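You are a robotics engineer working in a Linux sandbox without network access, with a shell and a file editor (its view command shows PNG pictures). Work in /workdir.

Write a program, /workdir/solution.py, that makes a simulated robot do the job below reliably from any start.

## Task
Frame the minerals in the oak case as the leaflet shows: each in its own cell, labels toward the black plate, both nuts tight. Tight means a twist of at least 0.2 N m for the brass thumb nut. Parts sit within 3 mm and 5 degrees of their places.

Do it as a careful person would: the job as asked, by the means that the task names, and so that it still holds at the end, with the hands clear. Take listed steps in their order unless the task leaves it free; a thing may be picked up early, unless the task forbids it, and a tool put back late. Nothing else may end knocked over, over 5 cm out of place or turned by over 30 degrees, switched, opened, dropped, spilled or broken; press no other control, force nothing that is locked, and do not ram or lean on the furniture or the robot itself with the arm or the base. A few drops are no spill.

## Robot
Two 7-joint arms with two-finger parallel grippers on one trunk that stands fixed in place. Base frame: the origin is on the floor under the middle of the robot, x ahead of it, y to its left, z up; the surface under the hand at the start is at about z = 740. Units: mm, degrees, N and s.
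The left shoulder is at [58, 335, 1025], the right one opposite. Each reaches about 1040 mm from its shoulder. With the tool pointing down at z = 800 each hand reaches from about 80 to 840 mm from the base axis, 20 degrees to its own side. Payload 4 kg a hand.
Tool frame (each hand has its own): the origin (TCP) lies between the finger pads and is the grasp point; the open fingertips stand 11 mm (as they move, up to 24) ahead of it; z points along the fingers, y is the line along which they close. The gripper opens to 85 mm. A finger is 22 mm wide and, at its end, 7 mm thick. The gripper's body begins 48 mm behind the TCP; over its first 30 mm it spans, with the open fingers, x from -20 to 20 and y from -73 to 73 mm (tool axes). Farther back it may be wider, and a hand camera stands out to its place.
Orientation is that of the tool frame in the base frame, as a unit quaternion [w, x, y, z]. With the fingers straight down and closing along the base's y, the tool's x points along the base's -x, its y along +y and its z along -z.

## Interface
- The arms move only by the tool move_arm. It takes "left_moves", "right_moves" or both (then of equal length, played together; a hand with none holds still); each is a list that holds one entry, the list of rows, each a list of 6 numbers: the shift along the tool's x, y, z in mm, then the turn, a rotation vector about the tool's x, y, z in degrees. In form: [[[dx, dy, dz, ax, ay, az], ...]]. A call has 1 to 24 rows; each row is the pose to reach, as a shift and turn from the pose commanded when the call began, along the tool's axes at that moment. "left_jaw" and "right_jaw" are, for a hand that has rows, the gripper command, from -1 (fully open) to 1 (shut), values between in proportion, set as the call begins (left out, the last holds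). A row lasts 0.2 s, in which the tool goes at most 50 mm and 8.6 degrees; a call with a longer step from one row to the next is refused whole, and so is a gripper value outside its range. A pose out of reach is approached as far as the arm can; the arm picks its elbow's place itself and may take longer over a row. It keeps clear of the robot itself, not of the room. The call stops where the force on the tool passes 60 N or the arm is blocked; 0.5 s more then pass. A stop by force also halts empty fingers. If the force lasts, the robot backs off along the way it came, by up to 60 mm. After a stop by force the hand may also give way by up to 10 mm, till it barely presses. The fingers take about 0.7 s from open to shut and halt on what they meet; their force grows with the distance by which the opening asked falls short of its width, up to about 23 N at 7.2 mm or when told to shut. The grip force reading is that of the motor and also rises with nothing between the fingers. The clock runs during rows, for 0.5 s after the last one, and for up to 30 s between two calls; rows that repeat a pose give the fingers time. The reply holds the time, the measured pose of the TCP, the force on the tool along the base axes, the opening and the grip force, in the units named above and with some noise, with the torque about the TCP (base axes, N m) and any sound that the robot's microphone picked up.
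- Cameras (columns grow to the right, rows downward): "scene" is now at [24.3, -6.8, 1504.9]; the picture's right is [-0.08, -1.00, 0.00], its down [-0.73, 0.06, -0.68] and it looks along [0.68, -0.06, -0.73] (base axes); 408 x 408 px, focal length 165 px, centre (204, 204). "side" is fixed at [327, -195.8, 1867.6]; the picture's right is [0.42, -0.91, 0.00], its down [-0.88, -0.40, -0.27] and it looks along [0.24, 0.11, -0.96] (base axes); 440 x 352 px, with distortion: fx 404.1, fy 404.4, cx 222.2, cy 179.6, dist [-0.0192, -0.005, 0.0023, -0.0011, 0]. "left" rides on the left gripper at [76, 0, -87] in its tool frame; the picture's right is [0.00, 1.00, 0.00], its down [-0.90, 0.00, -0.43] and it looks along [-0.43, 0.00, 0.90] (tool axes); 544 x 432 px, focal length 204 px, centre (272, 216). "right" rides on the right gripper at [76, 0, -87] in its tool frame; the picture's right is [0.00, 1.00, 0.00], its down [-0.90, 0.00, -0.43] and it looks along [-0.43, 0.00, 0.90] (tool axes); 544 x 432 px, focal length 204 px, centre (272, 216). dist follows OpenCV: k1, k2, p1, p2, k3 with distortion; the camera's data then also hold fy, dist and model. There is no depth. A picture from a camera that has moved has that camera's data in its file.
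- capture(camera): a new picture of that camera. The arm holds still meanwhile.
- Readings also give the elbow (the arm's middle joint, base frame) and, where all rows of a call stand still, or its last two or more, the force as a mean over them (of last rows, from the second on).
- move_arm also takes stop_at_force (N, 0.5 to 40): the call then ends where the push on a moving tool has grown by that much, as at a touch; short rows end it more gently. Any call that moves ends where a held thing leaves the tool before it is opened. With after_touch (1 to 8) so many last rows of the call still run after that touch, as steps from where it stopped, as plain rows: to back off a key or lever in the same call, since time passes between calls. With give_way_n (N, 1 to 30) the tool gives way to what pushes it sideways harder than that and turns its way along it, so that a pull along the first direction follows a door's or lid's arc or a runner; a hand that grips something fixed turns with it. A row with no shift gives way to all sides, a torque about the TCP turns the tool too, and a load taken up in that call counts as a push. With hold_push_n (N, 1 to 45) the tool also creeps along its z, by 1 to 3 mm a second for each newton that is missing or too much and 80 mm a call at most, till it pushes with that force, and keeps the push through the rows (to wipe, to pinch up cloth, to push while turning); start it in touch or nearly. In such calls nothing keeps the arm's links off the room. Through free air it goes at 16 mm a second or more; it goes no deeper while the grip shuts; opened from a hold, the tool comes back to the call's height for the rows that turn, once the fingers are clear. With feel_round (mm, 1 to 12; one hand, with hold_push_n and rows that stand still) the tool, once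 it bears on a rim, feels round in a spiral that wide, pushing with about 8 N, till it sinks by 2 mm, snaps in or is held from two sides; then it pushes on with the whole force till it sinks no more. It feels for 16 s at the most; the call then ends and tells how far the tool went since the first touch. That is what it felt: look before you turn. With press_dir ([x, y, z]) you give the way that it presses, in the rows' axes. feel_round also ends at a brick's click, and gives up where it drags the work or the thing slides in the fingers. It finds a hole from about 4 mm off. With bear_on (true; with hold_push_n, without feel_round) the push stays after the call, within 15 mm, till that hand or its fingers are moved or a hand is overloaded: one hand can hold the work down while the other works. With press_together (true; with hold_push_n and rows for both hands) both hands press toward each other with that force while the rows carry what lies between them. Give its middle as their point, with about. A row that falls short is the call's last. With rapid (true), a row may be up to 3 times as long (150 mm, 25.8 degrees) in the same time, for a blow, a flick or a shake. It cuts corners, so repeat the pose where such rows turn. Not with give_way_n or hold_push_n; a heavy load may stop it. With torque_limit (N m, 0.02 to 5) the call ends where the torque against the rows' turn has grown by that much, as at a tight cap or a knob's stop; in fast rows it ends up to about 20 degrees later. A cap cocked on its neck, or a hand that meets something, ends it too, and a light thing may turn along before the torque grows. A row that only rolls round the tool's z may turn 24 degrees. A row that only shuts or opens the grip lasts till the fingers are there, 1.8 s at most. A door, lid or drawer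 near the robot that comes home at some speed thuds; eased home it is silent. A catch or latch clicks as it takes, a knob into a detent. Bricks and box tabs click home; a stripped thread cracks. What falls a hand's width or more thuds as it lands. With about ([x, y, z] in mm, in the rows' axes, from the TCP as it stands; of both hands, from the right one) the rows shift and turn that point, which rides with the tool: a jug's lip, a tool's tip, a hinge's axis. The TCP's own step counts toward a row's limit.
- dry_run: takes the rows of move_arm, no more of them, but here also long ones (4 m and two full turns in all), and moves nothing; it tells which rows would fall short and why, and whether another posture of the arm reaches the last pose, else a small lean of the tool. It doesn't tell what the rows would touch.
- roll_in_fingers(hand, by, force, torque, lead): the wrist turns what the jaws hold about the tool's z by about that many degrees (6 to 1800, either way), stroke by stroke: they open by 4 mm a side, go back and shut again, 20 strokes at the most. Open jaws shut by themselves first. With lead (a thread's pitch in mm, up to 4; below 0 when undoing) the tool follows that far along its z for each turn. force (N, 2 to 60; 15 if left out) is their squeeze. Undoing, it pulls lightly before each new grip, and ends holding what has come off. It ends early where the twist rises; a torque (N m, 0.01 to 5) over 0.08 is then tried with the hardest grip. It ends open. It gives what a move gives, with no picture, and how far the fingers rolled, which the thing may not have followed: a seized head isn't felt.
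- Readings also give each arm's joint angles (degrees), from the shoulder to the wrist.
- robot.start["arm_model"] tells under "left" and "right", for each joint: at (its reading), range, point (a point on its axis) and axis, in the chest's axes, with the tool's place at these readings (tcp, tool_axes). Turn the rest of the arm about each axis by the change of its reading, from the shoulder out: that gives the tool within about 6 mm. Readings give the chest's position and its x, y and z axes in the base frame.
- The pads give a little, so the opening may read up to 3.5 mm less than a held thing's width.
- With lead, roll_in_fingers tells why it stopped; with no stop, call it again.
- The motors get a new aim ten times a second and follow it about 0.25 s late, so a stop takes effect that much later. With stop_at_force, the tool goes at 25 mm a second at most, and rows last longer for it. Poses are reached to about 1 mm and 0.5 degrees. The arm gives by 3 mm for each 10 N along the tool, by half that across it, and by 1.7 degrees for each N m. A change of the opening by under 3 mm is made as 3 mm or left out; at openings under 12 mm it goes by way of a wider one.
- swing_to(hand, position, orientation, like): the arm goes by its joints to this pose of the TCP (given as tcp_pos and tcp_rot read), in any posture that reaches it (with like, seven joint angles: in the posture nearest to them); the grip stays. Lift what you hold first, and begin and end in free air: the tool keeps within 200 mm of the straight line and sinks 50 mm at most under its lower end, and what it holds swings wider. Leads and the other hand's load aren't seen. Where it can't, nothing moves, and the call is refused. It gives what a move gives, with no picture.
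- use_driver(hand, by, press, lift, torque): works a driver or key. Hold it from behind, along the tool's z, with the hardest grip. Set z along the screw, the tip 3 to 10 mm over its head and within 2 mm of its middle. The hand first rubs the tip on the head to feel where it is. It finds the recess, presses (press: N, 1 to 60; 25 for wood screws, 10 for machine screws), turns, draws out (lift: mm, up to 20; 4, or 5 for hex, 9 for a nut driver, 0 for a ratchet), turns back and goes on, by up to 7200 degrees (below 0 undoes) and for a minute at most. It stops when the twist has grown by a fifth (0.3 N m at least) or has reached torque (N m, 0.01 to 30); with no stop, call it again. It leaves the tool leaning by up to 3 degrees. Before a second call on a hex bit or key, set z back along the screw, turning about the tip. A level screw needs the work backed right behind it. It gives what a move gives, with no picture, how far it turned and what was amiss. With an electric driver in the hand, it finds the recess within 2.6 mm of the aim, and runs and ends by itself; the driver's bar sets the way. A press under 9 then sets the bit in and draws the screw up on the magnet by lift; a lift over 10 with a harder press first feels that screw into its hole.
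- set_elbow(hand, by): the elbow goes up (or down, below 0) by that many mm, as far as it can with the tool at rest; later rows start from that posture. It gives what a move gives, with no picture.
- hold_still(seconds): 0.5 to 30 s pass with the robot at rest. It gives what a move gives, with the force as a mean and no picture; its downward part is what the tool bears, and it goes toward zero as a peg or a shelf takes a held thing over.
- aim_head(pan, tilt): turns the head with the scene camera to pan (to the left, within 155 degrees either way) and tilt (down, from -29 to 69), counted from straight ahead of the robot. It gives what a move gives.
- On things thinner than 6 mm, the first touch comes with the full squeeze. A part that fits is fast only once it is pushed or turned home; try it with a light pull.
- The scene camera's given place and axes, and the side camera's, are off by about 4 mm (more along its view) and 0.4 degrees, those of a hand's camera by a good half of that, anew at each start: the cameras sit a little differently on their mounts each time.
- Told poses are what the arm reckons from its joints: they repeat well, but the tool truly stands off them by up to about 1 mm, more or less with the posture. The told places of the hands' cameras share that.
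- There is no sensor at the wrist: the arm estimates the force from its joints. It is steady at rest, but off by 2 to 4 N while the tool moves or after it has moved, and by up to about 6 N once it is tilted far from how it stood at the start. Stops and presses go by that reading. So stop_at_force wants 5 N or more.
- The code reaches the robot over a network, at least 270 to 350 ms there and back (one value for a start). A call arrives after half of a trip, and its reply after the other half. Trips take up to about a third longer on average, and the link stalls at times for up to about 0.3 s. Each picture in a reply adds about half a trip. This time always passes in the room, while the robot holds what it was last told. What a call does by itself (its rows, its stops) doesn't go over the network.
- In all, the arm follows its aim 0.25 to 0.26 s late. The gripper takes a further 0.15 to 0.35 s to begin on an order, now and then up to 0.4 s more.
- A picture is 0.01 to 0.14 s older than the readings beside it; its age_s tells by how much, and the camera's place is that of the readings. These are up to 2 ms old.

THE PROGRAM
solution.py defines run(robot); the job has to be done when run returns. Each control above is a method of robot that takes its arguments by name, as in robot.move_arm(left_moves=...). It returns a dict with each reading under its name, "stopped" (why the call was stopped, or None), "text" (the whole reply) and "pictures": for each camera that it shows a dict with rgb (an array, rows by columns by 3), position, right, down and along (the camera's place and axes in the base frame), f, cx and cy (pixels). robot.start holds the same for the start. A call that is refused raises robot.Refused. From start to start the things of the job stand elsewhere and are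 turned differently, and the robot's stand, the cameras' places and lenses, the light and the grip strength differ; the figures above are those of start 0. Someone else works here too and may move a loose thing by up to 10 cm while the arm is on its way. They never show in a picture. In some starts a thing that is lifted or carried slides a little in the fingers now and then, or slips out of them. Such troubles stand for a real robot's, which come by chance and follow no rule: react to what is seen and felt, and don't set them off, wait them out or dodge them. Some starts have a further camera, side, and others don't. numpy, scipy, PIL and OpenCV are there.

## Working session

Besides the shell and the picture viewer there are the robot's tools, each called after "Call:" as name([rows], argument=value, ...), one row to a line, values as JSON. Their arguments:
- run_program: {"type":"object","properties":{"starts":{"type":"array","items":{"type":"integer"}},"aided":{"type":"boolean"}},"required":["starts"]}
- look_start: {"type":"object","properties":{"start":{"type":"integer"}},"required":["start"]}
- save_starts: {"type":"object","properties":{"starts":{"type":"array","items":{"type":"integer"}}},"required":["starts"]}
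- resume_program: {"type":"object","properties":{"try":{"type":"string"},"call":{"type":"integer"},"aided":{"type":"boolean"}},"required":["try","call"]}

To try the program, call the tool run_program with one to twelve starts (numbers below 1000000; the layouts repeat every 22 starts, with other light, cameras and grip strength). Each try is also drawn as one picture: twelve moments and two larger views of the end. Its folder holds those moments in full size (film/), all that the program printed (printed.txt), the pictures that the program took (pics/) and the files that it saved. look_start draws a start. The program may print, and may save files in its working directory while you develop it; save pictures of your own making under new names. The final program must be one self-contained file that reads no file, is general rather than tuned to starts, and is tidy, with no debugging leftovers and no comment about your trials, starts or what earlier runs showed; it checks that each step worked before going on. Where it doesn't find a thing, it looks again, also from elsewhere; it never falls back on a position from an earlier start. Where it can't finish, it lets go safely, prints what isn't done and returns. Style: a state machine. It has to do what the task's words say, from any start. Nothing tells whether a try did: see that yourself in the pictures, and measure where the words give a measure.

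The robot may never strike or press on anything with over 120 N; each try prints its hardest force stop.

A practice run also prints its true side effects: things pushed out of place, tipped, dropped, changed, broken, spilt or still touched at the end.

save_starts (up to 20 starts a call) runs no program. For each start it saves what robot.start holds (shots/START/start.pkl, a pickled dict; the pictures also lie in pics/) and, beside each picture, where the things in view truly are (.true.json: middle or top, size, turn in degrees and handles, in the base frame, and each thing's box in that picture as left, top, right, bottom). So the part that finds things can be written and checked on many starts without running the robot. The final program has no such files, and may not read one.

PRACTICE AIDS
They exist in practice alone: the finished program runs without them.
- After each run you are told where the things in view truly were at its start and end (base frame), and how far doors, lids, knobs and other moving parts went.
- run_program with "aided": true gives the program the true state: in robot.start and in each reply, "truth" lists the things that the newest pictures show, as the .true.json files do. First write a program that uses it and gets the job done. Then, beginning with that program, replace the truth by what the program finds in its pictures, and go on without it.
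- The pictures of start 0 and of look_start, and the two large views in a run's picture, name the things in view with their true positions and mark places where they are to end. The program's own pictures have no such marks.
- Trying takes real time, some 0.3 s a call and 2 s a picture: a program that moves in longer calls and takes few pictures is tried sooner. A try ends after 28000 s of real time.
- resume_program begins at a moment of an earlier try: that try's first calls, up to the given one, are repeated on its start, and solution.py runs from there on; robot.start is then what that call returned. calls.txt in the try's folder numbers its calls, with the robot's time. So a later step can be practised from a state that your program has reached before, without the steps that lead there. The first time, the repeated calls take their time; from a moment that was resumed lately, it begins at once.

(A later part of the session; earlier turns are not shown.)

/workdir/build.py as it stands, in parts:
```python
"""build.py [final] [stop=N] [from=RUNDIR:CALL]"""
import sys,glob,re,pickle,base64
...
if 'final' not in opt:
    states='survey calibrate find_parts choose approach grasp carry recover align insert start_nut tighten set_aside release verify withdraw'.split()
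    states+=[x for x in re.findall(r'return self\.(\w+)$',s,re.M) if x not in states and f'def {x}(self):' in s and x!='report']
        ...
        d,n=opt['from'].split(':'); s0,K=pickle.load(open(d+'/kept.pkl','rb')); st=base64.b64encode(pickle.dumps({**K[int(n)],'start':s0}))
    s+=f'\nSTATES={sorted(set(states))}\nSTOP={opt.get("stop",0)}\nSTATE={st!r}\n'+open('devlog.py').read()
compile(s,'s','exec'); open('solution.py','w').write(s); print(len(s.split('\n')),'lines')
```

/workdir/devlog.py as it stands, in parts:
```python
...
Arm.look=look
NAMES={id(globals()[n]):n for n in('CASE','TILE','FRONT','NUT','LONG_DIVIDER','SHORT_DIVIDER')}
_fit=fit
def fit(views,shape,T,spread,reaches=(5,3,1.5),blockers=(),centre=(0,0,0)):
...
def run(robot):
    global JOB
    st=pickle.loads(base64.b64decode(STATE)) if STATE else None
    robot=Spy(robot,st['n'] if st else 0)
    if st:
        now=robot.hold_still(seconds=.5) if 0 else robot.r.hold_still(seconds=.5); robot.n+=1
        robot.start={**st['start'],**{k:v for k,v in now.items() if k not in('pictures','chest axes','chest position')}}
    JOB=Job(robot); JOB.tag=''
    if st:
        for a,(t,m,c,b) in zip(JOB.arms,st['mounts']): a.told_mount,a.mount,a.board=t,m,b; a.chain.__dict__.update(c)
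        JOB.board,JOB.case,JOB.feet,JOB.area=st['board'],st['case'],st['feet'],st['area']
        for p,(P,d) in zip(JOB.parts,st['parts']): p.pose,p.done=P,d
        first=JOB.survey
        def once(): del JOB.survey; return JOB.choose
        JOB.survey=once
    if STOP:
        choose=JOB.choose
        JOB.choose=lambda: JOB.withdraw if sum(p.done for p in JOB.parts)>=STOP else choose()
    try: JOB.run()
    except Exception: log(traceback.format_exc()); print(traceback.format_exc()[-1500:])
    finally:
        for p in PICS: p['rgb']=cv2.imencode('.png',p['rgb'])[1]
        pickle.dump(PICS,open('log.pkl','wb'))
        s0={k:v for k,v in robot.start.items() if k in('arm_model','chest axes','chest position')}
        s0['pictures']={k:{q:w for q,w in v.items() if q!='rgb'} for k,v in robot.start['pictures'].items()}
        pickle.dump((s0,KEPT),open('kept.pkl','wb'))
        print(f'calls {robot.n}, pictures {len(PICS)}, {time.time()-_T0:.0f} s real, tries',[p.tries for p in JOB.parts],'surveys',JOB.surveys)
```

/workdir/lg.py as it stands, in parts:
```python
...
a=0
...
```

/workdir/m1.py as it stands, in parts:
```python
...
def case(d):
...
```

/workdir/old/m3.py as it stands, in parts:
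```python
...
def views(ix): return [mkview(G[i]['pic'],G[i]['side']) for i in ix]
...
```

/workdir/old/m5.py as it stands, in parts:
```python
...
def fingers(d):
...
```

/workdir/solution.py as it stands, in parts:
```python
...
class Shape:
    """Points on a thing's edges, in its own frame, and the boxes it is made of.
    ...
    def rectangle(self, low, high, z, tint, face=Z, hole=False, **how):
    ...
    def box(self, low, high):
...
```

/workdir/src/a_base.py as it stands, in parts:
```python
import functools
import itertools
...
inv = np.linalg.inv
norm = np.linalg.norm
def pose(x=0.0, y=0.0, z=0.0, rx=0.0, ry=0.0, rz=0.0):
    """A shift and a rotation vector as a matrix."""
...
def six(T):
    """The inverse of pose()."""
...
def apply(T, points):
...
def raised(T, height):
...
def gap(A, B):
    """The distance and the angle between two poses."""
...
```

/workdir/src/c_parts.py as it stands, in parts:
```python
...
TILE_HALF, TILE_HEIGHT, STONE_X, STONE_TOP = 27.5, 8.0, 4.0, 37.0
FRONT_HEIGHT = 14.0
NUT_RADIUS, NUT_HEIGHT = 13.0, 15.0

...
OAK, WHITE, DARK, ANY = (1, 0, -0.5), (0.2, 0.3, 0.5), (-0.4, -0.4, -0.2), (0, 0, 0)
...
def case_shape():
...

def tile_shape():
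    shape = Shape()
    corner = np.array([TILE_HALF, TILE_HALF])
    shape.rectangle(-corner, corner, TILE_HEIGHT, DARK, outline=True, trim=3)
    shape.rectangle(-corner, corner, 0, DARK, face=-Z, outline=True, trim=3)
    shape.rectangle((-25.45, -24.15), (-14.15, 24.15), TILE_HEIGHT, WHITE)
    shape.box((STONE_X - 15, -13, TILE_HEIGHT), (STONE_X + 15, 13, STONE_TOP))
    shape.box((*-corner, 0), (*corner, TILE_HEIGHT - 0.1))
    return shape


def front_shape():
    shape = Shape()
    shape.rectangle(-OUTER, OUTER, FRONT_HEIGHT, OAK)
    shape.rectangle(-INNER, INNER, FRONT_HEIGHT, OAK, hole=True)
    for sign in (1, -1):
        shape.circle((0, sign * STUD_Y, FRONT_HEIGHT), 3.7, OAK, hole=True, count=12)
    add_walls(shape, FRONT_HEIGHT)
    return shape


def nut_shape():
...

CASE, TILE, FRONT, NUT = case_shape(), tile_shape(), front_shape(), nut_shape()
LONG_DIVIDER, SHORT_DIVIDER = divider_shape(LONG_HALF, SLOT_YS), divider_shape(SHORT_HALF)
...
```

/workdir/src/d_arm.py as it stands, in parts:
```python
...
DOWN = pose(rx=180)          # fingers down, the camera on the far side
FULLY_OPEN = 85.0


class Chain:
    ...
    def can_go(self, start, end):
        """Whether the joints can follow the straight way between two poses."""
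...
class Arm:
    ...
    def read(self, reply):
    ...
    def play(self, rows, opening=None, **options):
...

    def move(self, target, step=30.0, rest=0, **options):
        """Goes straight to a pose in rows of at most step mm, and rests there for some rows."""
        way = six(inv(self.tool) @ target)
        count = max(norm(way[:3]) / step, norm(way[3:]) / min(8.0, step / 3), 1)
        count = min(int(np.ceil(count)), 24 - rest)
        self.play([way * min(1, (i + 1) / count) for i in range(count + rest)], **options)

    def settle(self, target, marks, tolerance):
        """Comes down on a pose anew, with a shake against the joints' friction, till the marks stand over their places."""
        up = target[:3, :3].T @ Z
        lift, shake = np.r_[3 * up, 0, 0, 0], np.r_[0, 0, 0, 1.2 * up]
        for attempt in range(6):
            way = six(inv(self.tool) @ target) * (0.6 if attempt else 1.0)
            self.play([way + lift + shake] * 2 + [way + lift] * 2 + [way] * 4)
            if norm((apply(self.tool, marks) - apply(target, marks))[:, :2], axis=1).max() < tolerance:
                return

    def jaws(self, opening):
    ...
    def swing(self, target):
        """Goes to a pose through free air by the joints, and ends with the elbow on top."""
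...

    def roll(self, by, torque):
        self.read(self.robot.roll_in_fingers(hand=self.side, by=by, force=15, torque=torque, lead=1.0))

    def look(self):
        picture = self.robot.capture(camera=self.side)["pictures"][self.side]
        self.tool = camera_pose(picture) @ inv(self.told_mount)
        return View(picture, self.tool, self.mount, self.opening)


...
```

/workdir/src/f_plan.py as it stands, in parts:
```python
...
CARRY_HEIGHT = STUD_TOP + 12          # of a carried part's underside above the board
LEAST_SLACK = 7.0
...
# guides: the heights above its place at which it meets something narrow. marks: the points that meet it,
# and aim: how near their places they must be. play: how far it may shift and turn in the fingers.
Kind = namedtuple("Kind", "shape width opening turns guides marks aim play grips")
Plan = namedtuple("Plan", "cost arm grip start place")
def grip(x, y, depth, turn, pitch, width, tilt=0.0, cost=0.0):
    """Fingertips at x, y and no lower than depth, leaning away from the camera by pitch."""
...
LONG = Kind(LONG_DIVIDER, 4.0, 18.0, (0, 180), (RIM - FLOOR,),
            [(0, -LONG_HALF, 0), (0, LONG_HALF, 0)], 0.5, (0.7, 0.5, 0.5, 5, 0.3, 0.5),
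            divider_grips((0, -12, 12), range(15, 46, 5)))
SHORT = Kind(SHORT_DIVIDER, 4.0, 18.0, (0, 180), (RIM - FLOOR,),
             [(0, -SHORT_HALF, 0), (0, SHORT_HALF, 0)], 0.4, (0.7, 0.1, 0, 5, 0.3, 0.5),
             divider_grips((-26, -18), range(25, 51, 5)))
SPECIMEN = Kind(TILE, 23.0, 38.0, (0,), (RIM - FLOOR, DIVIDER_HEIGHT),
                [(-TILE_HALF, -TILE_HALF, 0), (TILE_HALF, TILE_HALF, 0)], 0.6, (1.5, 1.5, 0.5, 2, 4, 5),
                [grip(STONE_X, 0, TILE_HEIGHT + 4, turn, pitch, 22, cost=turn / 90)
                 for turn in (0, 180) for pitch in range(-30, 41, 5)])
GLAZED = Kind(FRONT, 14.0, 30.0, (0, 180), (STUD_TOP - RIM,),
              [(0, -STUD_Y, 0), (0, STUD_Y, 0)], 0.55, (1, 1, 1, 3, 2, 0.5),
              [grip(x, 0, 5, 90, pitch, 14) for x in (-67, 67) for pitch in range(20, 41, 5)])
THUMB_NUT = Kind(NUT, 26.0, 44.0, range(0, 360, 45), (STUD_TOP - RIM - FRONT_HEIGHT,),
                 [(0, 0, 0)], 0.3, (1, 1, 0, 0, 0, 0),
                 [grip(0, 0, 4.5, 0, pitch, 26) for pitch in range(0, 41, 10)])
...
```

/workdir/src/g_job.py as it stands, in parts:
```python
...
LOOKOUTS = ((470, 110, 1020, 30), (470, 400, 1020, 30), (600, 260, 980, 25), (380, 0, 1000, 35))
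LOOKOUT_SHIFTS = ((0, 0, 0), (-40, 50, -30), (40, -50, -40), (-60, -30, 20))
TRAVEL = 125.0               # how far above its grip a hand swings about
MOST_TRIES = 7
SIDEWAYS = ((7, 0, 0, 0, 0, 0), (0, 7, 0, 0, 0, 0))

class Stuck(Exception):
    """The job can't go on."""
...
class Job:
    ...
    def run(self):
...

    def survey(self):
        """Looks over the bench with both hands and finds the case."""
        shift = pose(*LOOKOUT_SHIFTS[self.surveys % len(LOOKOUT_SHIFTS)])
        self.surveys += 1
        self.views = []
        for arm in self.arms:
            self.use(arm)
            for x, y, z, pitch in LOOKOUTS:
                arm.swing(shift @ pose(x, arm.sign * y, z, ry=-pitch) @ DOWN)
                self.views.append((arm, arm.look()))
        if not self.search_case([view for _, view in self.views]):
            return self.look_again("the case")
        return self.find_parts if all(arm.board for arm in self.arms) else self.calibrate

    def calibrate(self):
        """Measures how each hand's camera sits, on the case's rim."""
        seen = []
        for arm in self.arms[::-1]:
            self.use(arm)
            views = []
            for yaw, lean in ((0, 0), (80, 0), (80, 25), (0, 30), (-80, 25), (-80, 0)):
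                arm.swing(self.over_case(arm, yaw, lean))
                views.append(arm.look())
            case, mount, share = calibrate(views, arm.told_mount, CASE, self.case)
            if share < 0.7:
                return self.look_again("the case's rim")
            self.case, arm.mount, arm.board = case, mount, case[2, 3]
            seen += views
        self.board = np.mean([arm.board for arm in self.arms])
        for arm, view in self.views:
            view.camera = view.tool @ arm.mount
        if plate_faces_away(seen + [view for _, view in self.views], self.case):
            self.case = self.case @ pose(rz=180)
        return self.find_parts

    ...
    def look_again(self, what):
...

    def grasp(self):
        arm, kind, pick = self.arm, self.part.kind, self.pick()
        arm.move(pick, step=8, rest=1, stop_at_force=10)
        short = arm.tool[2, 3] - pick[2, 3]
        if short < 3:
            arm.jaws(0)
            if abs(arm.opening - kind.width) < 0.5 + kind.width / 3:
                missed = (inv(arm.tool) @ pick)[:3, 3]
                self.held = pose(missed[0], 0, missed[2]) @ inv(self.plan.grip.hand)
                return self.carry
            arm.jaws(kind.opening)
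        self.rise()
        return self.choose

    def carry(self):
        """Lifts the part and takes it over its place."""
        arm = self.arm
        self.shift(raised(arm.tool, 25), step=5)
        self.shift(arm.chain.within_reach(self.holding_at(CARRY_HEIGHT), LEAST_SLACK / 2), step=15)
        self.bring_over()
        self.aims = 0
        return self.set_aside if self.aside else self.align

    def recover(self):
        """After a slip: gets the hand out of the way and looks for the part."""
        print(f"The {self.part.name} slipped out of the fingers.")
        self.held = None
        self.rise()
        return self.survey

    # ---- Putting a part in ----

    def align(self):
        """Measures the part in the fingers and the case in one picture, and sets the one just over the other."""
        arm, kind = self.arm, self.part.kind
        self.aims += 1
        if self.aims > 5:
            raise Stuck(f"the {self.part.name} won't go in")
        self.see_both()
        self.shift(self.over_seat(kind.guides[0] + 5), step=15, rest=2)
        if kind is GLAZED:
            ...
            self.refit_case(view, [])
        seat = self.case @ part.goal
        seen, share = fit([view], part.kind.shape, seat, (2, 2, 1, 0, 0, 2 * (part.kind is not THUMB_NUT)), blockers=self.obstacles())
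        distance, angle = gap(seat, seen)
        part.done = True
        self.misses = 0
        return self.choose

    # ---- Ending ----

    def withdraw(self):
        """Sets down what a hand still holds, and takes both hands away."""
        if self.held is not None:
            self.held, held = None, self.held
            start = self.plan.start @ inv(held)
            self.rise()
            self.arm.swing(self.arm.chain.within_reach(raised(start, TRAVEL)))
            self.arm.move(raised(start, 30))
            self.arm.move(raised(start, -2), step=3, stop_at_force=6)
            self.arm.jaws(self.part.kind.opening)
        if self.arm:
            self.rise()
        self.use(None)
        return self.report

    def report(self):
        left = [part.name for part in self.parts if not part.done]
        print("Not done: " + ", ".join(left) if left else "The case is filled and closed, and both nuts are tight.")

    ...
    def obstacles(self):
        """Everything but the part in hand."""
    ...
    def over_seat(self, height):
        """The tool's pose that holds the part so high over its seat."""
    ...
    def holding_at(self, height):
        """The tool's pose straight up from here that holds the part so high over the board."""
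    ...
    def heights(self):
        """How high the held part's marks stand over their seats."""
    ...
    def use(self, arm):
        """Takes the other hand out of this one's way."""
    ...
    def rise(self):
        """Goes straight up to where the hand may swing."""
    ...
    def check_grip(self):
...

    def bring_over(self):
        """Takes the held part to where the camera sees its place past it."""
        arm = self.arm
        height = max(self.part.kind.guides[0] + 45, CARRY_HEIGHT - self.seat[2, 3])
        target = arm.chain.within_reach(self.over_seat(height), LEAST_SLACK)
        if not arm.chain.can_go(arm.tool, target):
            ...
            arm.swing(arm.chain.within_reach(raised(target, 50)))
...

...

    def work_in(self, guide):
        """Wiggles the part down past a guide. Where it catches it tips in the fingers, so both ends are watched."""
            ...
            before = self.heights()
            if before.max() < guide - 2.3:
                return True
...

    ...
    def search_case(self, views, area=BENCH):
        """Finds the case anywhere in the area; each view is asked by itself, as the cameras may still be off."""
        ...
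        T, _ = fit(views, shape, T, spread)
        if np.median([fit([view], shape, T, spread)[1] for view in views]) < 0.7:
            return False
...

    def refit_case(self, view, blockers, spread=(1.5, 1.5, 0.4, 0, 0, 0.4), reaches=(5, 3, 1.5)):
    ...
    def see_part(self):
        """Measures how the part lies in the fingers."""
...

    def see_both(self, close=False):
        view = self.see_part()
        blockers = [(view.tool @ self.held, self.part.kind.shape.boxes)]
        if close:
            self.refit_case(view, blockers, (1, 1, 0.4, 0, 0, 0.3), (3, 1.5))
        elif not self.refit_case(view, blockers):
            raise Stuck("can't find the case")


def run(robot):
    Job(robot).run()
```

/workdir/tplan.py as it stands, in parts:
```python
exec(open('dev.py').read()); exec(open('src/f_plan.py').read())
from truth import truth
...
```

```bash
cd /workdir && cp -r src old/src_030 && python - <<'EOF'
import re
def sub(f,a,b):
    s=open(f).read(); assert s.count(a)==1,(f,a,s.count(a)); open(f,'w').write(s.replace(a,b))
def between(f,a,b,new):
    s=open(f).read(); i=s.index(a); j=s.index(b,i); open(f,'w').write(s[:i]+new+s[j:])
c='src/c_parts.py'
between(c,'def tile_shape','def front_shape','''def tile_shape(outline=True):
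    """A specimen's tile; in a dark cell only its label shows."""
    shape = Shape()
    corner = np.array([TILE_HALF, TILE_HALF])
    if outline:
        shape.rectangle(-corner, corner, TILE_HEIGHT, DARK, outline=True, trim=3)
        shape.rectangle(-corner, corner, 0, DARK, face=-Z, outline=True, trim=3)
    shape.rectangle((-25.45, -24.15), (-14.15, 24.15), TILE_HEIGHT, WHITE)
    shape.box((STONE_X - 15, -13, TILE_HEIGHT), (STONE_X + 15, 13, STONE_TOP))
    shape.box((*-corner, 0), (*corner, TILE_HEIGHT - 0.1))
    return shape


''')
sub(c,'CASE, TILE, FRONT, NUT = case_shape(), tile_shape(), front_shape(), nut_shape()','CASE, FRONT, NUT = case_shape(), front_shape(), nut_shape()\nTILE, LABEL = tile_shape(), tile_shape(outline=False)')
d='src/d_arm.py'
between(d,'    def move(self','    def settle','''    def move(self, target, step=30.0, rest=0, **options):
        """Goes straight to a pose in rows of at most step mm, and rests there for some rows."""
        way = six(inv(self.tool) @ target)
        count = int(np.ceil(max(norm(way[:3]) / step, norm(way[3:]) / min(8.0, step / 3), 1)))
        calls = int(np.ceil(count / (MOST_ROWS - rest)))
        count, done = int(np.ceil(count / calls)), np.eye(4)
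        for call in range(calls):
            poses = [pose(*way * (call + min(1, (i + 1) / count)) / calls) for i in range(count + rest)]
            self.play([six(inv(done) @ T) for T in poses], **options)
            done = poses[-1]
            if self.stopped:
                return

''')
sub(d,'FULLY_OPEN = 85.0\n','FULLY_OPEN = 85.0\nMOST_ROWS = 24\n')
between(d,'    def roll(self','    def look','''    def roll(self, by, torque):
        """Turns a nut with the fingers. Returns how far they went, and whether the twist rose to the torque."""
        reply = self.robot.roll_in_fingers(hand=self.side, by=by, force=15, torque=torque, lead=float(np.sign(by)) * PITCH)
        self.read(reply)
        return abs(reply["fingers rolled"]), "twist" in (self.stopped or "")

''')
sub(c,'NUT_RADIUS, NUT_HEIGHT = 13.0, 15.0','NUT_RADIUS, NUT_HEIGHT, PITCH = 13.0, 15.0, 1.0')
sub('src/f_plan.py','(1.5, 1.5, 0.5, 2, 4, 5)','(1.5, 1.5, 0.4, 1, 1, 5)')

g='src/g_job.py'
between(g,'    def survey','    def calibrate','''    def survey(self):
        """Looks over the bench with the empty hands and finds the case."""
        shift = pose(*LOOKOUT_SHIFTS[self.surveys % len(LOOKOUT_SHIFTS)])
        self.surveys += 1
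        self.views = []
        for arm in self.arms:
            if self.held is None or arm is not self.plan.arm:
                self.use(arm)
                for x, y, z, pitch in LOOKOUTS:
                    arm.swing(shift @ pose(x, arm.sign * y, z, ry=-pitch) @ DOWN)
                    self.views.append((arm, arm.look()))
        if not self.search_case([view for _, view in self.views]):
            return self.look_again("the case")
        if self.held is not None:
            return self.carry
        return self.find_parts if all(arm.board for arm in self.arms) else self.calibrate

''')
between(g,'    def grasp','    # ---- Ending','''    def grasp(self):
        """Goes down on the part and shuts the fingers."""
        arm, kind, pick = self.arm, self.part.kind, self.pick()
        arm.move(pick, step=8, rest=1, stop_at_force=10)
        if arm.tool[2, 3] - pick[2, 3] < 3:
            arm.jaws(0)
            if abs(arm.opening - kind.width) < 0.5 + kind.width / 3:
                missed = (inv(arm.tool) @ pick)[:3, 3]
                self.held = pose(missed[0], 0, missed[2]) @ inv(self.plan.grip.hand)
                return self.lift
            arm.jaws(kind.opening)
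        self.rise()
        return self.choose

    def lift(self):
        """Lifts the part clear. A dark tile is measured now, while the bare board is behind it."""
        self.aims = 0
        self.shift(raised(self.arm.tool, 25), step=5, rest=1)
        if self.part.kind is SPECIMEN and not self.aside:
            self.see_part()
        return self.carry

    def carry(self):
        """Takes the part to where the camera sees its place past it."""
        self.use(self.plan.arm)
        arm, reach = self.arm, self.arm.chain.within_reach
        if (arm.tool @ self.held)[2, 3] < self.board + CARRY_HEIGHT:
            self.shift(reach(self.holding_at(CARRY_HEIGHT), LEAST_SLACK / 2), step=15)
        height = max(self.part.kind.guides[0] + 45, CARRY_HEIGHT - self.seat[2, 3])
        target = reach(self.over_seat(height), LEAST_SLACK)
        if not arm.chain.can_go(arm.tool, target):
            self.shift(reach(raised(arm.tool, 50)))
            arm.swing(reach(raised(target, 50)))
            self.check_grip()
        self.shift(target, step=25, rest=2)
        return self.set_aside if self.aside else self.align

    def recover(self):
        """After a slip: gets the hand out of the way and looks for the part."""
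        print(f"The {self.part.name} slipped out of the fingers.")
        self.held = None
        self.rise()
        return self.survey

    # ---- Putting a part in ----

    def align(self):
        """Measures the case and the part in the fingers, and sets the one just over the other."""
        kind = self.part.kind
        if not self.see_both():
            return self.look_again("the case")
        target = self.over_seat(kind.guides[0] + 5)
        self.shift(target, step=15, rest=2)
        if gap(self.arm.tool, target)[0] > 5:
            return self.draw_out
        if kind is GLAZED:
            self.see_part()
        else:
            self.see_both(close=True)
        return self.set_in if kind is SPECIMEN else self.start_nut if kind is THUMB_NUT else self.insert

    def insert(self):
        """Works a divider into its slots, or the front over the studs, and lowers it onto its seat."""
        kind = self.part.kind
        self.arm.settle(self.over_seat(kind.guides[0] + 2), apply(self.held, kind.marks), kind.aim)
        return self.release if self.work_in(kind.guides[0]) and self.lower() else self.draw_out

    def set_in(self):
        """Feels a specimen past the rim and the dividers, down to the floor of its cell."""
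        if all(self.feel_past(guide, 5) for guide in SPECIMEN.guides):
            self.shift(self.over_seat(-1.5), step=3, stop_at_force=6)
            if self.heights().mean() < 6:
                return self.release
        return self.draw_out

    def start_nut(self):
        """Feels the nut onto the tip of its stud."""
        return self.tighten if self.feel_past(THUMB_NUT.guides[0], len(TRIALS)) else self.draw_out

    def tighten(self):
        """Runs the nut down till the twist rises, then tightens it."""
        arm, turned = self.arm, 0.0
        self.held = None
        for _ in range(6):
            rolled, seated = arm.roll(1800, SEATING_TWIST)
            turned += rolled
            if arm.stopped:
                break
        if not (seated and turned > LEAST_RUN and any(arm.roll(90, TIGHT_TWIST)[1] for _ in range(3))):
            raise Stuck("a thumb nut won't tighten")
        arm.roll(45, FIRM_TWIST)
        return self.verify

    def draw_out(self):
        """Lifts a part that didn't go in. One that may have tipped unseen is set down to be taken afresh."""
        kind = self.part.kind
        if kind is SPECIMEN or kind is THUMB_NUT:
            self.shift(self.holding_at(CARRY_HEIGHT), step=5)
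            self.aside, self.seat = True, inv(self.case) @ self.part.pose
            return self.carry
        self.shift(self.over_seat(self.heights().max()), step=3)
        self.shift(self.over_seat(kind.guides[0] + 10), step=4)
        self.aims += 1
        if self.aims >= MOST_AIMS:
            raise Stuck(f"the {self.part.name} won't go in")
        return self.carry

    def set_aside(self):
        """Sets the part down on the board."""
        self.shift(self.over_seat(18), step=15)
        self.shift(self.holding_at(-2), step=3, stop_at_force=6)
        return self.release

    def release(self):
        self.held = None
        self.arm.jaws(self.arm.opening + 8)
        if not self.aside:
            return self.verify
        self.rise()
        self.part.pose = self.case @ self.seat
        return self.choose

    def verify(self):
        """Checks from above that the part sits in its place, and takes hold of it again if it doesn't."""
        arm, part, kind, left_at = self.arm, self.part, self.part.kind, self.arm.tool
        self.rise()
        for shift in (0, -30):
            arm.move(pose(shift) @ arm.tool, rest=2)
            if self.sits_right(arm.look()):
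                part.done, self.misses = True, 0
                return self.choose
        part.tries += 1
        if kind is THUMB_NUT or part.tries > MOST_TRIES:
            raise Stuck(f"the {part.name} doesn't sit right")
        if kind is SPECIMEN:
            self.aside, self.seat = True, inv(self.case) @ part.pose
        self.plan = self.plan._replace(start=left_at @ inv(self.plan.grip.tilt @ self.plan.grip.hand))
        arm.move(raised(left_at, 50))
        return self.grasp

''')
between(g,'    def withdraw','    def report','''    def withdraw(self):
        """Puts back what a hand still holds, and takes both hands away."""
        if self.held is not None:
            self.aside, self.seat = True, inv(self.case) @ self.plan.start
            with contextlib.suppress(Slipped):
                self.carry()
                self.set_aside()
            self.release()
        if self.arm:
            self.rise()
        self.use(None)
        return self.report

''')
between(g,'    def bring_over','    def work_in','''    def feel_past(self, guide, trials):
        """Tries the part on a guide, farther and farther round the aim, till it sinks past it."""
        kind = self.part.kind
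        for radius, turn in TRIALS[:trials]:
            offset = pose(*apply(pose(rz=turn), radius * X))
            aim = self.case @ offset @ inv(self.case) @ self.over_seat(guide + 4)
            self.arm.settle(aim, apply(self.held, kind.marks), kind.aim)
            self.shift(raised(self.arm.tool, -12), step=1.5, stop_at_force=5)
            if self.heights().mean() < guide - kind.sinks:
                self.seat = offset @ self.seat
                return True
            self.shift(raised(aim, 2), step=3)
        return False

    def lower(self):
        """Lowers the part gently and in stages, keeping it level. Tells whether it got down to its seat."""
        stalls = 0
        while self.heights().max() > 2:
            before = self.heights().mean()
            self.shift(self.over_seat(-1.5 if before < 19 else before - 15), step=3, stop_at_force=6)
            self.see_part()
            stalls += self.heights().mean() > before - 3
            if stalls > 2:
                return False
        return True

''')
between(g,'    def see_both','def run(robot)','''    def see_both(self, close=False):
        """Measures the case, and the held part if it shows against it, in one picture. Tells whether the case is there."""
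        view = self.arm.look() if self.part.kind is SPECIMEN else self.see_part()
        blockers = [(view.tool @ self.held, self.part.kind.shape.boxes)]
        if close:
            return self.refit_case(view, blockers, (1, 1, 0.4, 0, 0, 0.3), (3, 1.5))
        return self.refit_case(view, blockers)

    def sits_right(self, view):
        """Whether the view shows the part in its place."""
        kind = self.part.kind
        if kind is not GLAZED:
            self.refit_case(view, [])
        seat = self.case @ self.part.goal
        shape, turn = LABEL if kind is SPECIMEN else kind.shape, kind is not THUMB_NUT
        seen, share = fit([view], shape, seat, (1.5, 1.5, 1, turn, turn, 2 * turn), blockers=self.obstacles())
        return share > 0.55 and np.abs(apply(inv(seat) @ seen, kind.marks) - kind.marks).max() < 3.5


''')
sub(g,'''        if np.median([fit([view], shape, T, spread)[1] for view in views]) < 0.7:''','''        if sum(fit([view], shape, T, spread)[1] > 0.7 for view in views) < len(views) / 2:''')
sub(g,'''MOST_TRIES = 7
''','''MOST_TRIES, MOST_AIMS = 8, 5
TRIALS = [(0, 0), *((1.3, turn) for turn in (90, 270, 0, 180, 45, 225, 135, 315)), *((2.8, turn) for turn in range(0, 360, 45))]
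SEATING_TWIST, TIGHT_TWIST, FIRM_TWIST = 0.1, 0.22, 0.3
LEAST_RUN = 3 * 360          # a nut that binds sooner is not down yet
''')
sub('src/a_base.py','import functools','import contextlib\nimport functools')
f='src/f_plan.py'
sub(f,'''# and aim: how near their places they must be. play: how far it may shift and turn in the fingers.
Kind = namedtuple("Kind", "shape width opening turns guides marks aim play grips")''','''# and aim: how near their places they must be. sinks: how far past a guide it has to get.
# play: how far it may shift and turn in the fingers.
Kind = namedtuple("Kind", "shape width opening turns guides marks aim sinks play grips")''')
sub(f,'LONG_HALF, 0)], 0.5, ','LONG_HALF, 0)], 0.5, 2.3, ')
sub(f,'SHORT_HALF, 0)], 0.4, ','SHORT_HALF, 0)], 0.4, 2.3, ')
sub(f,'TILE_HALF, 0)], 0.6, ','TILE_HALF, 0)], 0.6, 5.0, ')
sub(f,'STUD_Y, 0)], 0.55, ','STUD_Y, 0)], 0.55, 2.3, ')
sub(f,'[(0, 0, 0)], 0.3, ','[(0, 0, 0)], 0.3, 2.5, ')
sub(g,'before.max() < guide - 2.3','before.max() < guide - self.part.kind.sinks')
l='devlog.py'
sub(l,"'CASE','TILE',","'CASE','TILE','LABEL',")
sub(l,"cv2.imencode('.png',p['rgb'])[1]","cv2.imencode('.jpg',p['rgb'],[cv2.IMWRITE_JPEG_QUALITY,97,cv2.IMWRITE_JPEG_SAMPLING_FACTOR,cv2.IMWRITE_JPEG_SAMPLING_FACTOR_444])[1]")
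sub('build.py',"release verify withdraw'","release verify withdraw set_in draw_out lift'")
EOF
python build.py && grep -n "^STATES" solution.py; grep -n "fingers rolled" x*.py xlib.py | head
```

```text
1386 lines
1287:STATES=['align', 'approach', 'calibrate', 'carry', 'choose', 'draw_out', 'find_parts', 'grasp', 'insert', 'lift', 'recover', 'release', 'set_aside', 'set_in', 'start_nut', 'survey', 'tighten', 'verify', 'withdraw']
```

```bash
cd /workdir && grep -n "rolled" runs/02*/solution.py old/*.py *.py 2>/dev/null | cut -c1-220 | head -8; grep -h "keys\|dict_keys" runs/0*/printed.txt | head -3 | cut -c1-600; python -c "
import pickle
for d in ('030_start0','030_start3'):
    s,K=pickle.load(open(f'runs/{d}/kept.pkl','rb')); print({n:sum(p[1] for p in k['parts']) for n,k in K.items()})"
```

```text
runs/021_start2/solution.py:568:        a.read(robot.roll_in_fingers(hand='right',by=720,force=15,torque=.3,lead=1.0)); say(a,'roll'); print(six(inv(S)@a.tool@held)); shot(a,'rolled')
runs/022_start2/solution.py:547:        a.read(robot.roll_in_fingers(hand='right',by=720,force=15,torque=.3,lead=1.0)); say(a,'roll'); print(six(inv(S)@a.tool@held)); shot(a,'rolled')
runs/023_start2/solution.py:554:        a.read(robot.roll_in_fingers(hand='right',by=720,force=15,torque=.3,lead=1.0)); say(a,'roll'); print(six(inv(S)@a.tool@held)); shot(a,'rolled')
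runs/024_start2/solution.py:543:        a.read(robot.roll_in_fingers(hand='right',by=1800,force=15,torque=.35,lead=1.0)); w('roll'); print([l for l in a.text.split('\n')][-3:]); shot(a,'rolled')
runs/025_start2/solution.py:557:        a.read(robot.roll_in_fingers(hand='right',by=1800,force=15,torque=.35,lead=1.0)); w('roll'); print([l for l in a.text.split('\n')][-3:]); shot(a,'rolled')
runs/026_start2/solution.py:539:    def w(tag): print(tag,robot.last['time'],six(inv(S)@a.tool@held), robot.last['right_ft_torque'][2],a.opening,(a.stopped or '')[:90],[l for l in a.text.split('\n') if 'rolled' in l or '
runs/028_start0/solution.py:1225:                extra=[l[:110] for l in rep['text'].split('\n') if l.startswith(('sound','fingers rolled')) or l.split(':')[0] not in rep]
runs/029_start0/solution.py:1229:                extra=[l[:110] for l in rep['text'].split('\n') if l.startswith(('sound','fingers rolled')) or l.split(':')[0] not in rep]
{43: 0, 73: 1, 101: 2, 134: 3, 152: 3, 181: 4, 211: 5, 297: 6}
{43: 0, 71: 1, 123: 2, 175: 3, 224: 4}
```

Call:
run_program(starts=[0,3], aided=true)

```text
start 0: the program ran to its end; ended at 927 s after 343 calls; force stops 0; side effects: none; picture: runs/031_start0/film.png
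truly, at the start (base frame, mm): oak specimen case middle [563.0, -104.0, 784.0], turned -89.0 degrees; long divider middle [688.0, -102.0, 760.0], turned -89.0 degrees; short divider middle [741.0, 58.0, 760.0], turned -89.0 degrees; short divider middle [743.0, -102.0, 760.0], turned -89.0 degrees; short divider middle [746.0, -262.0, 760.0], turned -89.0 degrees; amethyst specimen middle [580.0, 297.0, 767.0], turned -86.0 degrees; pyrite specimen middle [495.0, 120.0, 766.0], turned -93.0 degrees; malachite specimen middle [670.0, 210.0, 766.0], turned -87.0 degrees; rose quartz specimen middle [492.0, 296.0, 767.0], turned -84.0 degrees; jasper specimen middle [583.0, 121.0, 766.0], turned -91.0 degrees; lapis specimen middle [671.0, 122.0, 766.0], turned -85.0 degrees; calcite specimen middle [494.0, 208.0, 767.0], turned -94.0 degrees; obsidian specimen middle [582.0, 209.0, 767.0], turned -88.0 degrees; glazed oak front middle [629.0, -448.0, 756.0], turned 1.0 degrees; brass thumb nut middle [532.0, -320.0, 756.0], turned -89.0 degrees; brass thumb nut middle [607.0, -319.0, 756.0], turned -89.0 degrees
truly, at the end (base frame, mm): oak specimen case middle [564.0, -104.0, 784.0], turned -89.0 degrees; long divider middle [564.0, -104.0, 766.0], turned -89.0 degrees; short divider middle [563.0, -104.0, 766.0], turned 1.0 degrees; short divider middle [563.0, -42.0, 766.0], turned -179.0 degrees; short divider middle [565.0, -166.0, 766.0], turned -179.0 degrees; amethyst specimen middle [594.0, -10.0, 773.0], turned -89.0 degrees; pyrite specimen middle [595.0, -73.0, 772.0], turned -89.0 degrees; malachite specimen middle [611.0, 107.0, 769.0], turned 176.0 degrees; rose quartz specimen middle [492.0, 296.0, 767.0], turned -84.0 degrees; jasper specimen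 middle [580.0, 122.0, 766.0], turned -91.0 degrees; lapis specimen middle [671.0, 122.0, 766.0], turned -85.0 degrees; calcite specimen middle [494.0, 208.0, 767.0], turned -94.0 degrees; obsidian specimen middle [582.0, 209.0, 767.0], turned -88.0 degrees; glazed oak front middle [629.0, -448.0, 756.0], turned 1.0 degrees; brass thumb nut middle [532.0, -320.0, 756.0], turned -89.0 degrees; brass thumb nut middle [607.0, -319.0, 756.0], turned -89.0 degrees
The malachite slipped out of the fingers.
Stopped: can't find the malachite
Not done: malachite, rose quartz, jasper, lapis, calcite, obsidian, glazed front, thumb nut, thumb nut
calls 343, pictures 123, 1385 s real, tries [1, 1, 1, 1, 1, 1, 1, 0, 0, 0, 0, 0, 0, 0, 0] surveys 7

start 3: the program ran to its end; ended at 562 s after 294 calls; force stops 0; side effects: none; picture: runs/031_start3/film.png
truly, at the start (base frame, mm): oak specimen case middle [560.0, -52.0, 784.0], turned -86.0 degrees; long divider middle [685.0, -42.0, 760.0], turned -86.0 degrees; short divider middle [727.0, 122.0, 760.0], turned -86.0 degrees; short divider middle [740.0, -38.0, 760.0], turned -86.0 degrees; short divider middle [752.0, -197.0, 760.0], turned -86.0 degrees; amethyst specimen middle [552.0, 350.0, 767.0], turned -83.0 degrees; pyrite specimen middle [478.0, 168.0, 766.0], turned -90.0 degrees; malachite specimen middle [647.0, 269.0, 766.0], turned -84.0 degrees; rose quartz specimen middle [465.0, 343.0, 767.0], turned -81.0 degrees; jasper specimen middle [566.0, 175.0, 766.0], turned -88.0 degrees; lapis specimen middle [654.0, 181.0, 766.0], turned -82.0 degrees; calcite specimen middle [471.0, 256.0, 767.0], turned -91.0 degrees; obsidian specimen middle [559.0, 262.0, 767.0], turned -85.0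 degrees; glazed oak front middle [647.0, -391.0, 756.0], turned 4.0 degrees; brass thumb nut middle [542.0, -269.0, 756.0], turned -86.0 degrees; brass thumb nut middle [617.0, -263.0, 756.0], turned -86.0 degrees
truly, at the end (base frame, mm): oak specimen case middle [555.0, -50.0, 784.0], turned -86.0 degrees; long divider middle [555.0, -50.0, 766.0], turned -86.0 degrees; short divider middle [727.0, 122.0, 760.0], turned -86.0 degrees; short divider middle [740.0, -38.0, 760.0], turned -86.0 degrees; short divider middle [560.0, -112.0, 766.0], turned -176.0 degrees; amethyst specimen middle [552.0, 350.0, 767.0], turned -83.0 degrees; pyrite specimen middle [478.0, 168.0, 766.0], turned -90.0 degrees; malachite specimen middle [647.0, 269.0, 766.0], turned -84.0 degrees; rose quartz specimen middle [465.0, 343.0, 767.0], turned -81.0 degrees; jasper specimen middle [566.0, 175.0, 766.0], turned -88.0 degrees; lapis specimen middle [654.0, 181.0, 766.0], turned -82.0 degrees; calcite specimen middle [471.0, 256.0, 767.0], turned -91.0 degrees; obsidian specimen middle [559.0, 262.0, 767.0], turned -85.0 degrees; glazed oak front middle [647.0, -391.0, 756.0], turned 4.0 degrees; brass thumb nut middle [542.0, -269.0, 756.0], turned -86.0 degrees; brass thumb nut middle [617.0, -263.0, 756.0], turned -86.0 degrees
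Stopped: the short divider won't go in
Not done: short divider, short divider, amethyst, pyrite, malachite, rose quartz, jasper, lapis, calcite, obsidian, glazed front, thumb nut, thumb nut
calls 294, pictures 106, 998 s real, tries [1, 1, 1, 0, 0, 0, 0, 0, 0, 0, 0, 0, 0, 0, 0] surveys 1
```

```bash
cd /workdir && python lg.py 031_start0 'PLAN amethyst' 90 | cut -c1-250
```

```text
 PLAN amethyst left aside False cost -0.1 tip [4 0 12.0] pitch 0 tilt 0 yaw pick 4 put 1 slack 203 89
approach amethyst [745s]
 #189 swing<approach l 470.9 [585.1 297.8 910.5] [0.1 0.1 3.7] F [0 -0.3 2.7] w 12.1 0.1 
 #190 jaws<approach l 473.1 [585.1 297.8 910.5] [0.1 0 3.7] F [-0.1 -0.3 2.6] w 38.1 0.2 
 pic68 best TILE share 0.84 n 123 d [-0.5 -0.4 0 0 0 0.1] at [580.3 297.1 748.9 3.8]
 #192 approach l 475.6 [583.5 297.6 824.9] [0.1 0 3.7] F [0.6 0 2.9] w 38.1 0.1 
 pic69 approach TILE share 0.92 n 66 d [-0.4 0.1 0 0 0 -0.0] at [579.9 297.2 748.9 3.8]
grasp amethyst [753s]
 #194 grasp l 478.8 [583.1 296.6 785.3] [0.1 0 3.7] F [0.2 0 0.7] w 38.1 0.1 
 #195 jaws<grasp l 481.3 [583.3 296.6 785.7] [0.1 0.5 3.7] F [0.5 0.2 1.5] w 20.0 22.6 
lift amethyst [761s]
 #196 lift l 483.5 [583.6 296.5 811] [0.1 0.5 3.7] F [-0.2 1.4 -0.8] w 20.0 22.6 
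 pic70 see_part TILE share 0.94 n 34 d [-0.5 -0.5 -0.0 0.0 0.1 1.5] inhand [0.1 -0.5 -0.6 0.0 0.1 1.5] seat [-10.4 306.7 18.8 0.1 0.4 4.4] TRUE tilt 0 foot 19 yaw -0
carry amethyst [765s]
 #198 carry l 485.7 [583.5 297.3 869.2] [0.1 0.5 3.7] F [-0.6 0.7 1] w 20.0 23.1 
 #199 carry l 489.6 [599.1 -10.1 876.8] [-0.2 -0.3 -0.6] F [-1 1.1 2] w 20.0 22.9 
align amethyst [775s]
 pic71 refit_case CASE share 0.96 n 384 d [-1.6 -0.3 -0.0 0 0 -0.0] at [563.3 -104.1 748.8 0.8]
 #201 align l 492.0 [596.9 -9.9 837.4] [-0.1 -0.1 -1] F [-0.6 -1 3.3] w 20.0 22.4 
 pic72 refit_case CASE share 0.97 n 237 d [0.1 0.1 -0.1 0 0 -0.0] at [563.4 -104.0 748.7 0.7]
set_in amethyst [780s]
 #203 settle<feel_past<<genexpr> l 495.1 [596.6 -10.2 835.8] [-0.1 0.3 -0.5] F [0.7 0.1 2] w 20.0 22.7 
 #204 settle<feel_past<<genexpr> l 497.5 [596.5 -10.9 835.9] [0.3 -0.2 -1] F [-0.7 0.1 1.2] w 20.0 23.0 
 #205 settle<feel_past<<genexpr> l 499.9 [596.7 -10.3 835.3] [-0.1 -0.2 -0.5] F [0.5 -0.9 3.5] w 20.0 22.9 
 #206 feel_past<<genexpr><set_in l 502.4 [597 -10.2 823] [-0.1 -0.1 -0.5] F [-0.7 0 2.4] w 20.0 22.8 
 #207 settle<feel_past<<genexpr> l 504.8 [597.2 -10.1 817.9] [-0.1 -0.1 -1.1] F [-0.7 0.6 2.1] w 20.0 22.8 
 #208 feel_past<<genexpr><set_in l 507.5 [597.2 -10.2 806.3] [-0.1 -0.1 -1.1] F [0.3 -0.5 2.1] w 20.0 22.9 
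 #209 set_in l 509.5 [597.2 -9.7 792] [0 0 -0.6] F [-0.4 1.2 5.2] w 20.0 22.5 
release amethyst [809s]
 #210 jaws<release l 511.8 [597.1 -9.8 790] [0 0 -0.6] F [-0.5 1.3 1.8] w 27.9 0.0 
verify amethyst [812s]
 #211 rise<verify l 513.5 [596.8 -9.6 820.4] [0 -0.1 -0.6] F [-0.3 0.7 0.9] w 27.9 0.1 
 #212 rise<verify l 515.4 [597.1 -10.4 910.1] [0 -0.1 -0.6] F [-0.3 -1.1 1.6] w 27.9 0.0 
 #213 verify l 516.8 [596.8 -10.2 909.4] [0 0 -0.6] F [-0.3 -1.1 1.6] w 27.9 0.1 
 pic73 refit_case CASE share 0.93 n 505 d [0 -0.0 -0.1 0 0 0.0] at [563.4 -104.0 748.7 0.8]
 pic73 sits_right LABEL share 1.00 n 35 d [0.7 0.2 0.0 0.0 0.1 0.0] at [593.9 -10.3 754.7 0.8]
choose amethyst [819s]
 #215 swing<use<choose l 521.0 [349.3 380.3 1030.3] [-0.2 0.1 -0.1] F [1.5 0.4 1.4] w 27.9 0.2 
 PLAN pyrite right aside False cost -0.1 tip [4 0 12.0] pitch 0 tilt 0 yaw pick -3 put 1 slack 98 131
approach pyrite [822s]
 #216 swing<approach r 525.0 [499.3 120.2 910.1] [0 -0.2 -3.2] F [-2 -0.6 0.5] w 12.1 0.1 
 #217 jaws<approach r 527.3 [499.3 120.2 910.4] [0.1 -0.2 -3.2] F [-1.9 -0.4 0.7] w 38.1 0.2 
 pic74 best TILE share 0.91 n 123 d [0.7 0.2 0 0 0 0.1] at [495.9 120.6 749.5 -3.1]
 #219 approach r 529.7 [499.8 120.1 825.5] [0 0.3 -3.2] F [-1.3 0.3 0.8] w 38.1 0.1 
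 pic75 approach TILE share 1.00 n 66 d [-0.2 0.0 0 0 0 0.0] at [495.6 120.6 749.5 -3.0]
grasp pyrite [832s]
 #221 grasp r 532.9 [499 120.4 786] [0 0.3 -3.2] F [-0.7 -2.1 -2.3] w 38.1 0.1 
 #222 jaws<grasp r 535.3 [499 120.4 786.4] [0 0.3 -3.2] F [-0.5 -2.1 -2.7] w 22.4 22.9 
lift pyrite [840s]
 #223 lift r 537.4 [498.8 120.2 810.3] [0 0.3 -3.2] F [-2.9 0.2 -2.2] w 22.4 22.4 
 pic76 see_part TILE share 0.74 n 34 d [-0.3 -0.1 -0.2 0.0 0.4 0.1] inhand [0.3 -0.1 -0.8 0.0 0.4 0.1] seat [-95.9 194.2 17.6 0.0 0.6 -3.8] TRUE tilt 0 foot 18 yaw 0
carry pyrite [845s]
 #225 carry r 539.5 [498.8 120.7 870.8] [0 0.3 -3.2] F [-1.1 -0.2 -2.1] w 22.4 23.0 
 #226 carry r 542.6 [598.4 -72.5 878.1] [0.1 -0.6 0.3] F [-1.7 -2.2 -0.6] w 22.4 22.4 
align pyrite [854s]
 pic77 refit_case CASE share 0.98 n 395 d [1.1 0.3 -0.3 0 0 0.0] at [564.5 -103.7 749.1 0.8]
 #228 align r 545.0 [598.6 -72.1 837.1] [0.1 -0.6 0.9] F [-1.3 -0.4 -0.8] w 22.4 23.3 
 pic78 refit_case CASE share 0.97 n 351 d [0.1 -0.1 -0.1 0 0 0.0] at [564.7 -103.8 749.3 0.8]
set_in pyrite [859s]
 #230 settle<feel_past<<genexpr> r 548.0 [598.8 -72.3 836.5] [0.1 0 0.8] F [-3.6 -1.3 -0.7] w 22.4 22.7 
 #231 feel_past<<genexpr><set_in r 550.7 [598.5 -72.5 824.4] [0.1 0 0.8] F [-1.5 -0.4 -0.6] w 22.4 22.8 
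 #232 settle<feel_past<<genexpr> r 553.1 [598.8 -71.7 818.9] [-0.2 -0.5 1.1] F [-1.7 -1.2 -1.3] w 22.4 22.5 
 #233 feel_past<<genexpr><set_in r 555.6 [598.9 -71.8 806.2] [-0.2 -0.5 1.1] F [-2 -0.9 -1.2] w 22.4 23.2 
 #234 set_in r 557.6 [598.8 -72.1 792.6] [-0.2 -0.5 0.5] F [-0.8 -1.7 0.7] w 22.4 22.4 
release pyrite [877s]
 #235 jaws<release r 559.7 [598.7 -72.2 791.8] [-0.1 -0.5 0.5] F [-1.3 -0.5 0] w 30.4 0.1 
verify pyrite [881s]
 #236 rise<verify r 561.4 [598.9 -72.6 821.9] [-0.1 -0.5 0.5] F [-2.8 0 -0.5] w 30.4 0.1 
 #237 rise<verify r 563.2 [598.1 -72.6 909] [-0.1 -0.5 0.5] F [-0.6 -0.2 -0.4] w 30.4 0.1 
 #238 verify r 564.7 [598.1 -72.5 909] [-0.1 -0.5 0.5] F [-0.6 -0.2 -0.3] w 30.4 0.0 
 pic79 refit_case CASE share 0.96 n 466 d [0.2 -0.1 -0.2 0 0 0] at [564.9 -103.9 749.2 0.8]
 pic79 sits_right LABEL share 1.00 n 35 d [0.5 -0.1 -0.0 0.0 0.1 -0.0] at [595.9 -72.6 755.2 0.8]
choose pyrite [889s]
 #240 swing<use<choose r 568.3 [349.8 -379.7 1030.4] [-0.1 -0.2 0] F [-1.7 0 0.2] w 30.4 0.0 
 PLAN malachite left aside False cost 1.0 tip [3.9 0 13.9] pitch 10 tilt 0 yaw pick 3 put 1 slack 159 56
approach malachite [893s]
 #241 swing<approach l 571.2 [670.1 210.6 911.3] [0.1 -9.9 3.1] F [-0.2 0.6 2.4] w 27.9 0.0 
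 #242 jaws<approach l 573.4 [669.9 210.8 911.8] [0.1 -10 3.1] F [0 0.4 2.6] w 38.1 0.0 
 pic80 best TILE share 0.93 n 123 d [-0.6 -0.3 0 0 0 -0.1] at [669.5 210.4 748.9 2.7]
 #244 approach l 575.9 [668.7 211 826.8] [0.2 -9.6 2.6] F [-0.3 -0.2 2.3] w 38.1 0.0 
 pic81 approach TILE share 0.98 n 86 d [-0.1 0.1 0 0 0 0.1] at [669.4 210.6 748.9 2.9]
grasp malachite [900s]
 #246 grasp l 579.1 [669.2 210.3 786.8] [0.2 -9.6 2.6] F [-0.8 -0.4 2.2] w 38.1 0.0 
 #247 jaws<grasp l 581.6 [669.3 210 787.3] [0.6 -9.8 2.5] F [0.1 -0.9 2.1] w 24.4 22.5 
lift malachite [909s]
 #248 lift l 583.7 [669.3 210.3 812.4] [0.7 -9.8 2.5] F [-0.1 -0.9 1.5] w 24.4 22.3 
 pic82 see_part TILE share 0.62 n 34 d [1.3 0.9 -0.0 -0.0 -0.0 -4.1] inhand [1.3 0.9 -0.6 -0.0 -0.0 -4.1] seat [79.6 345.5 18.7 0.3 -0.0 -2.3] TRUE tilt 0 foot 19 yaw 5
carry malachite [914s]
 #250 carry l 585.9 [669.3 210.9 871.4] [0.6 -9.8 2.6] F [0.4 -0.6 0] w 24.4 22.9 
 #251 carry l 588.5 [629.3 25.2 874.3] [0.3 -10.1 4.1] F [-0.4 1.1 2.1] w 0.0 18.1 stopped in row 9 (left hand): the held thing left the tool 
```

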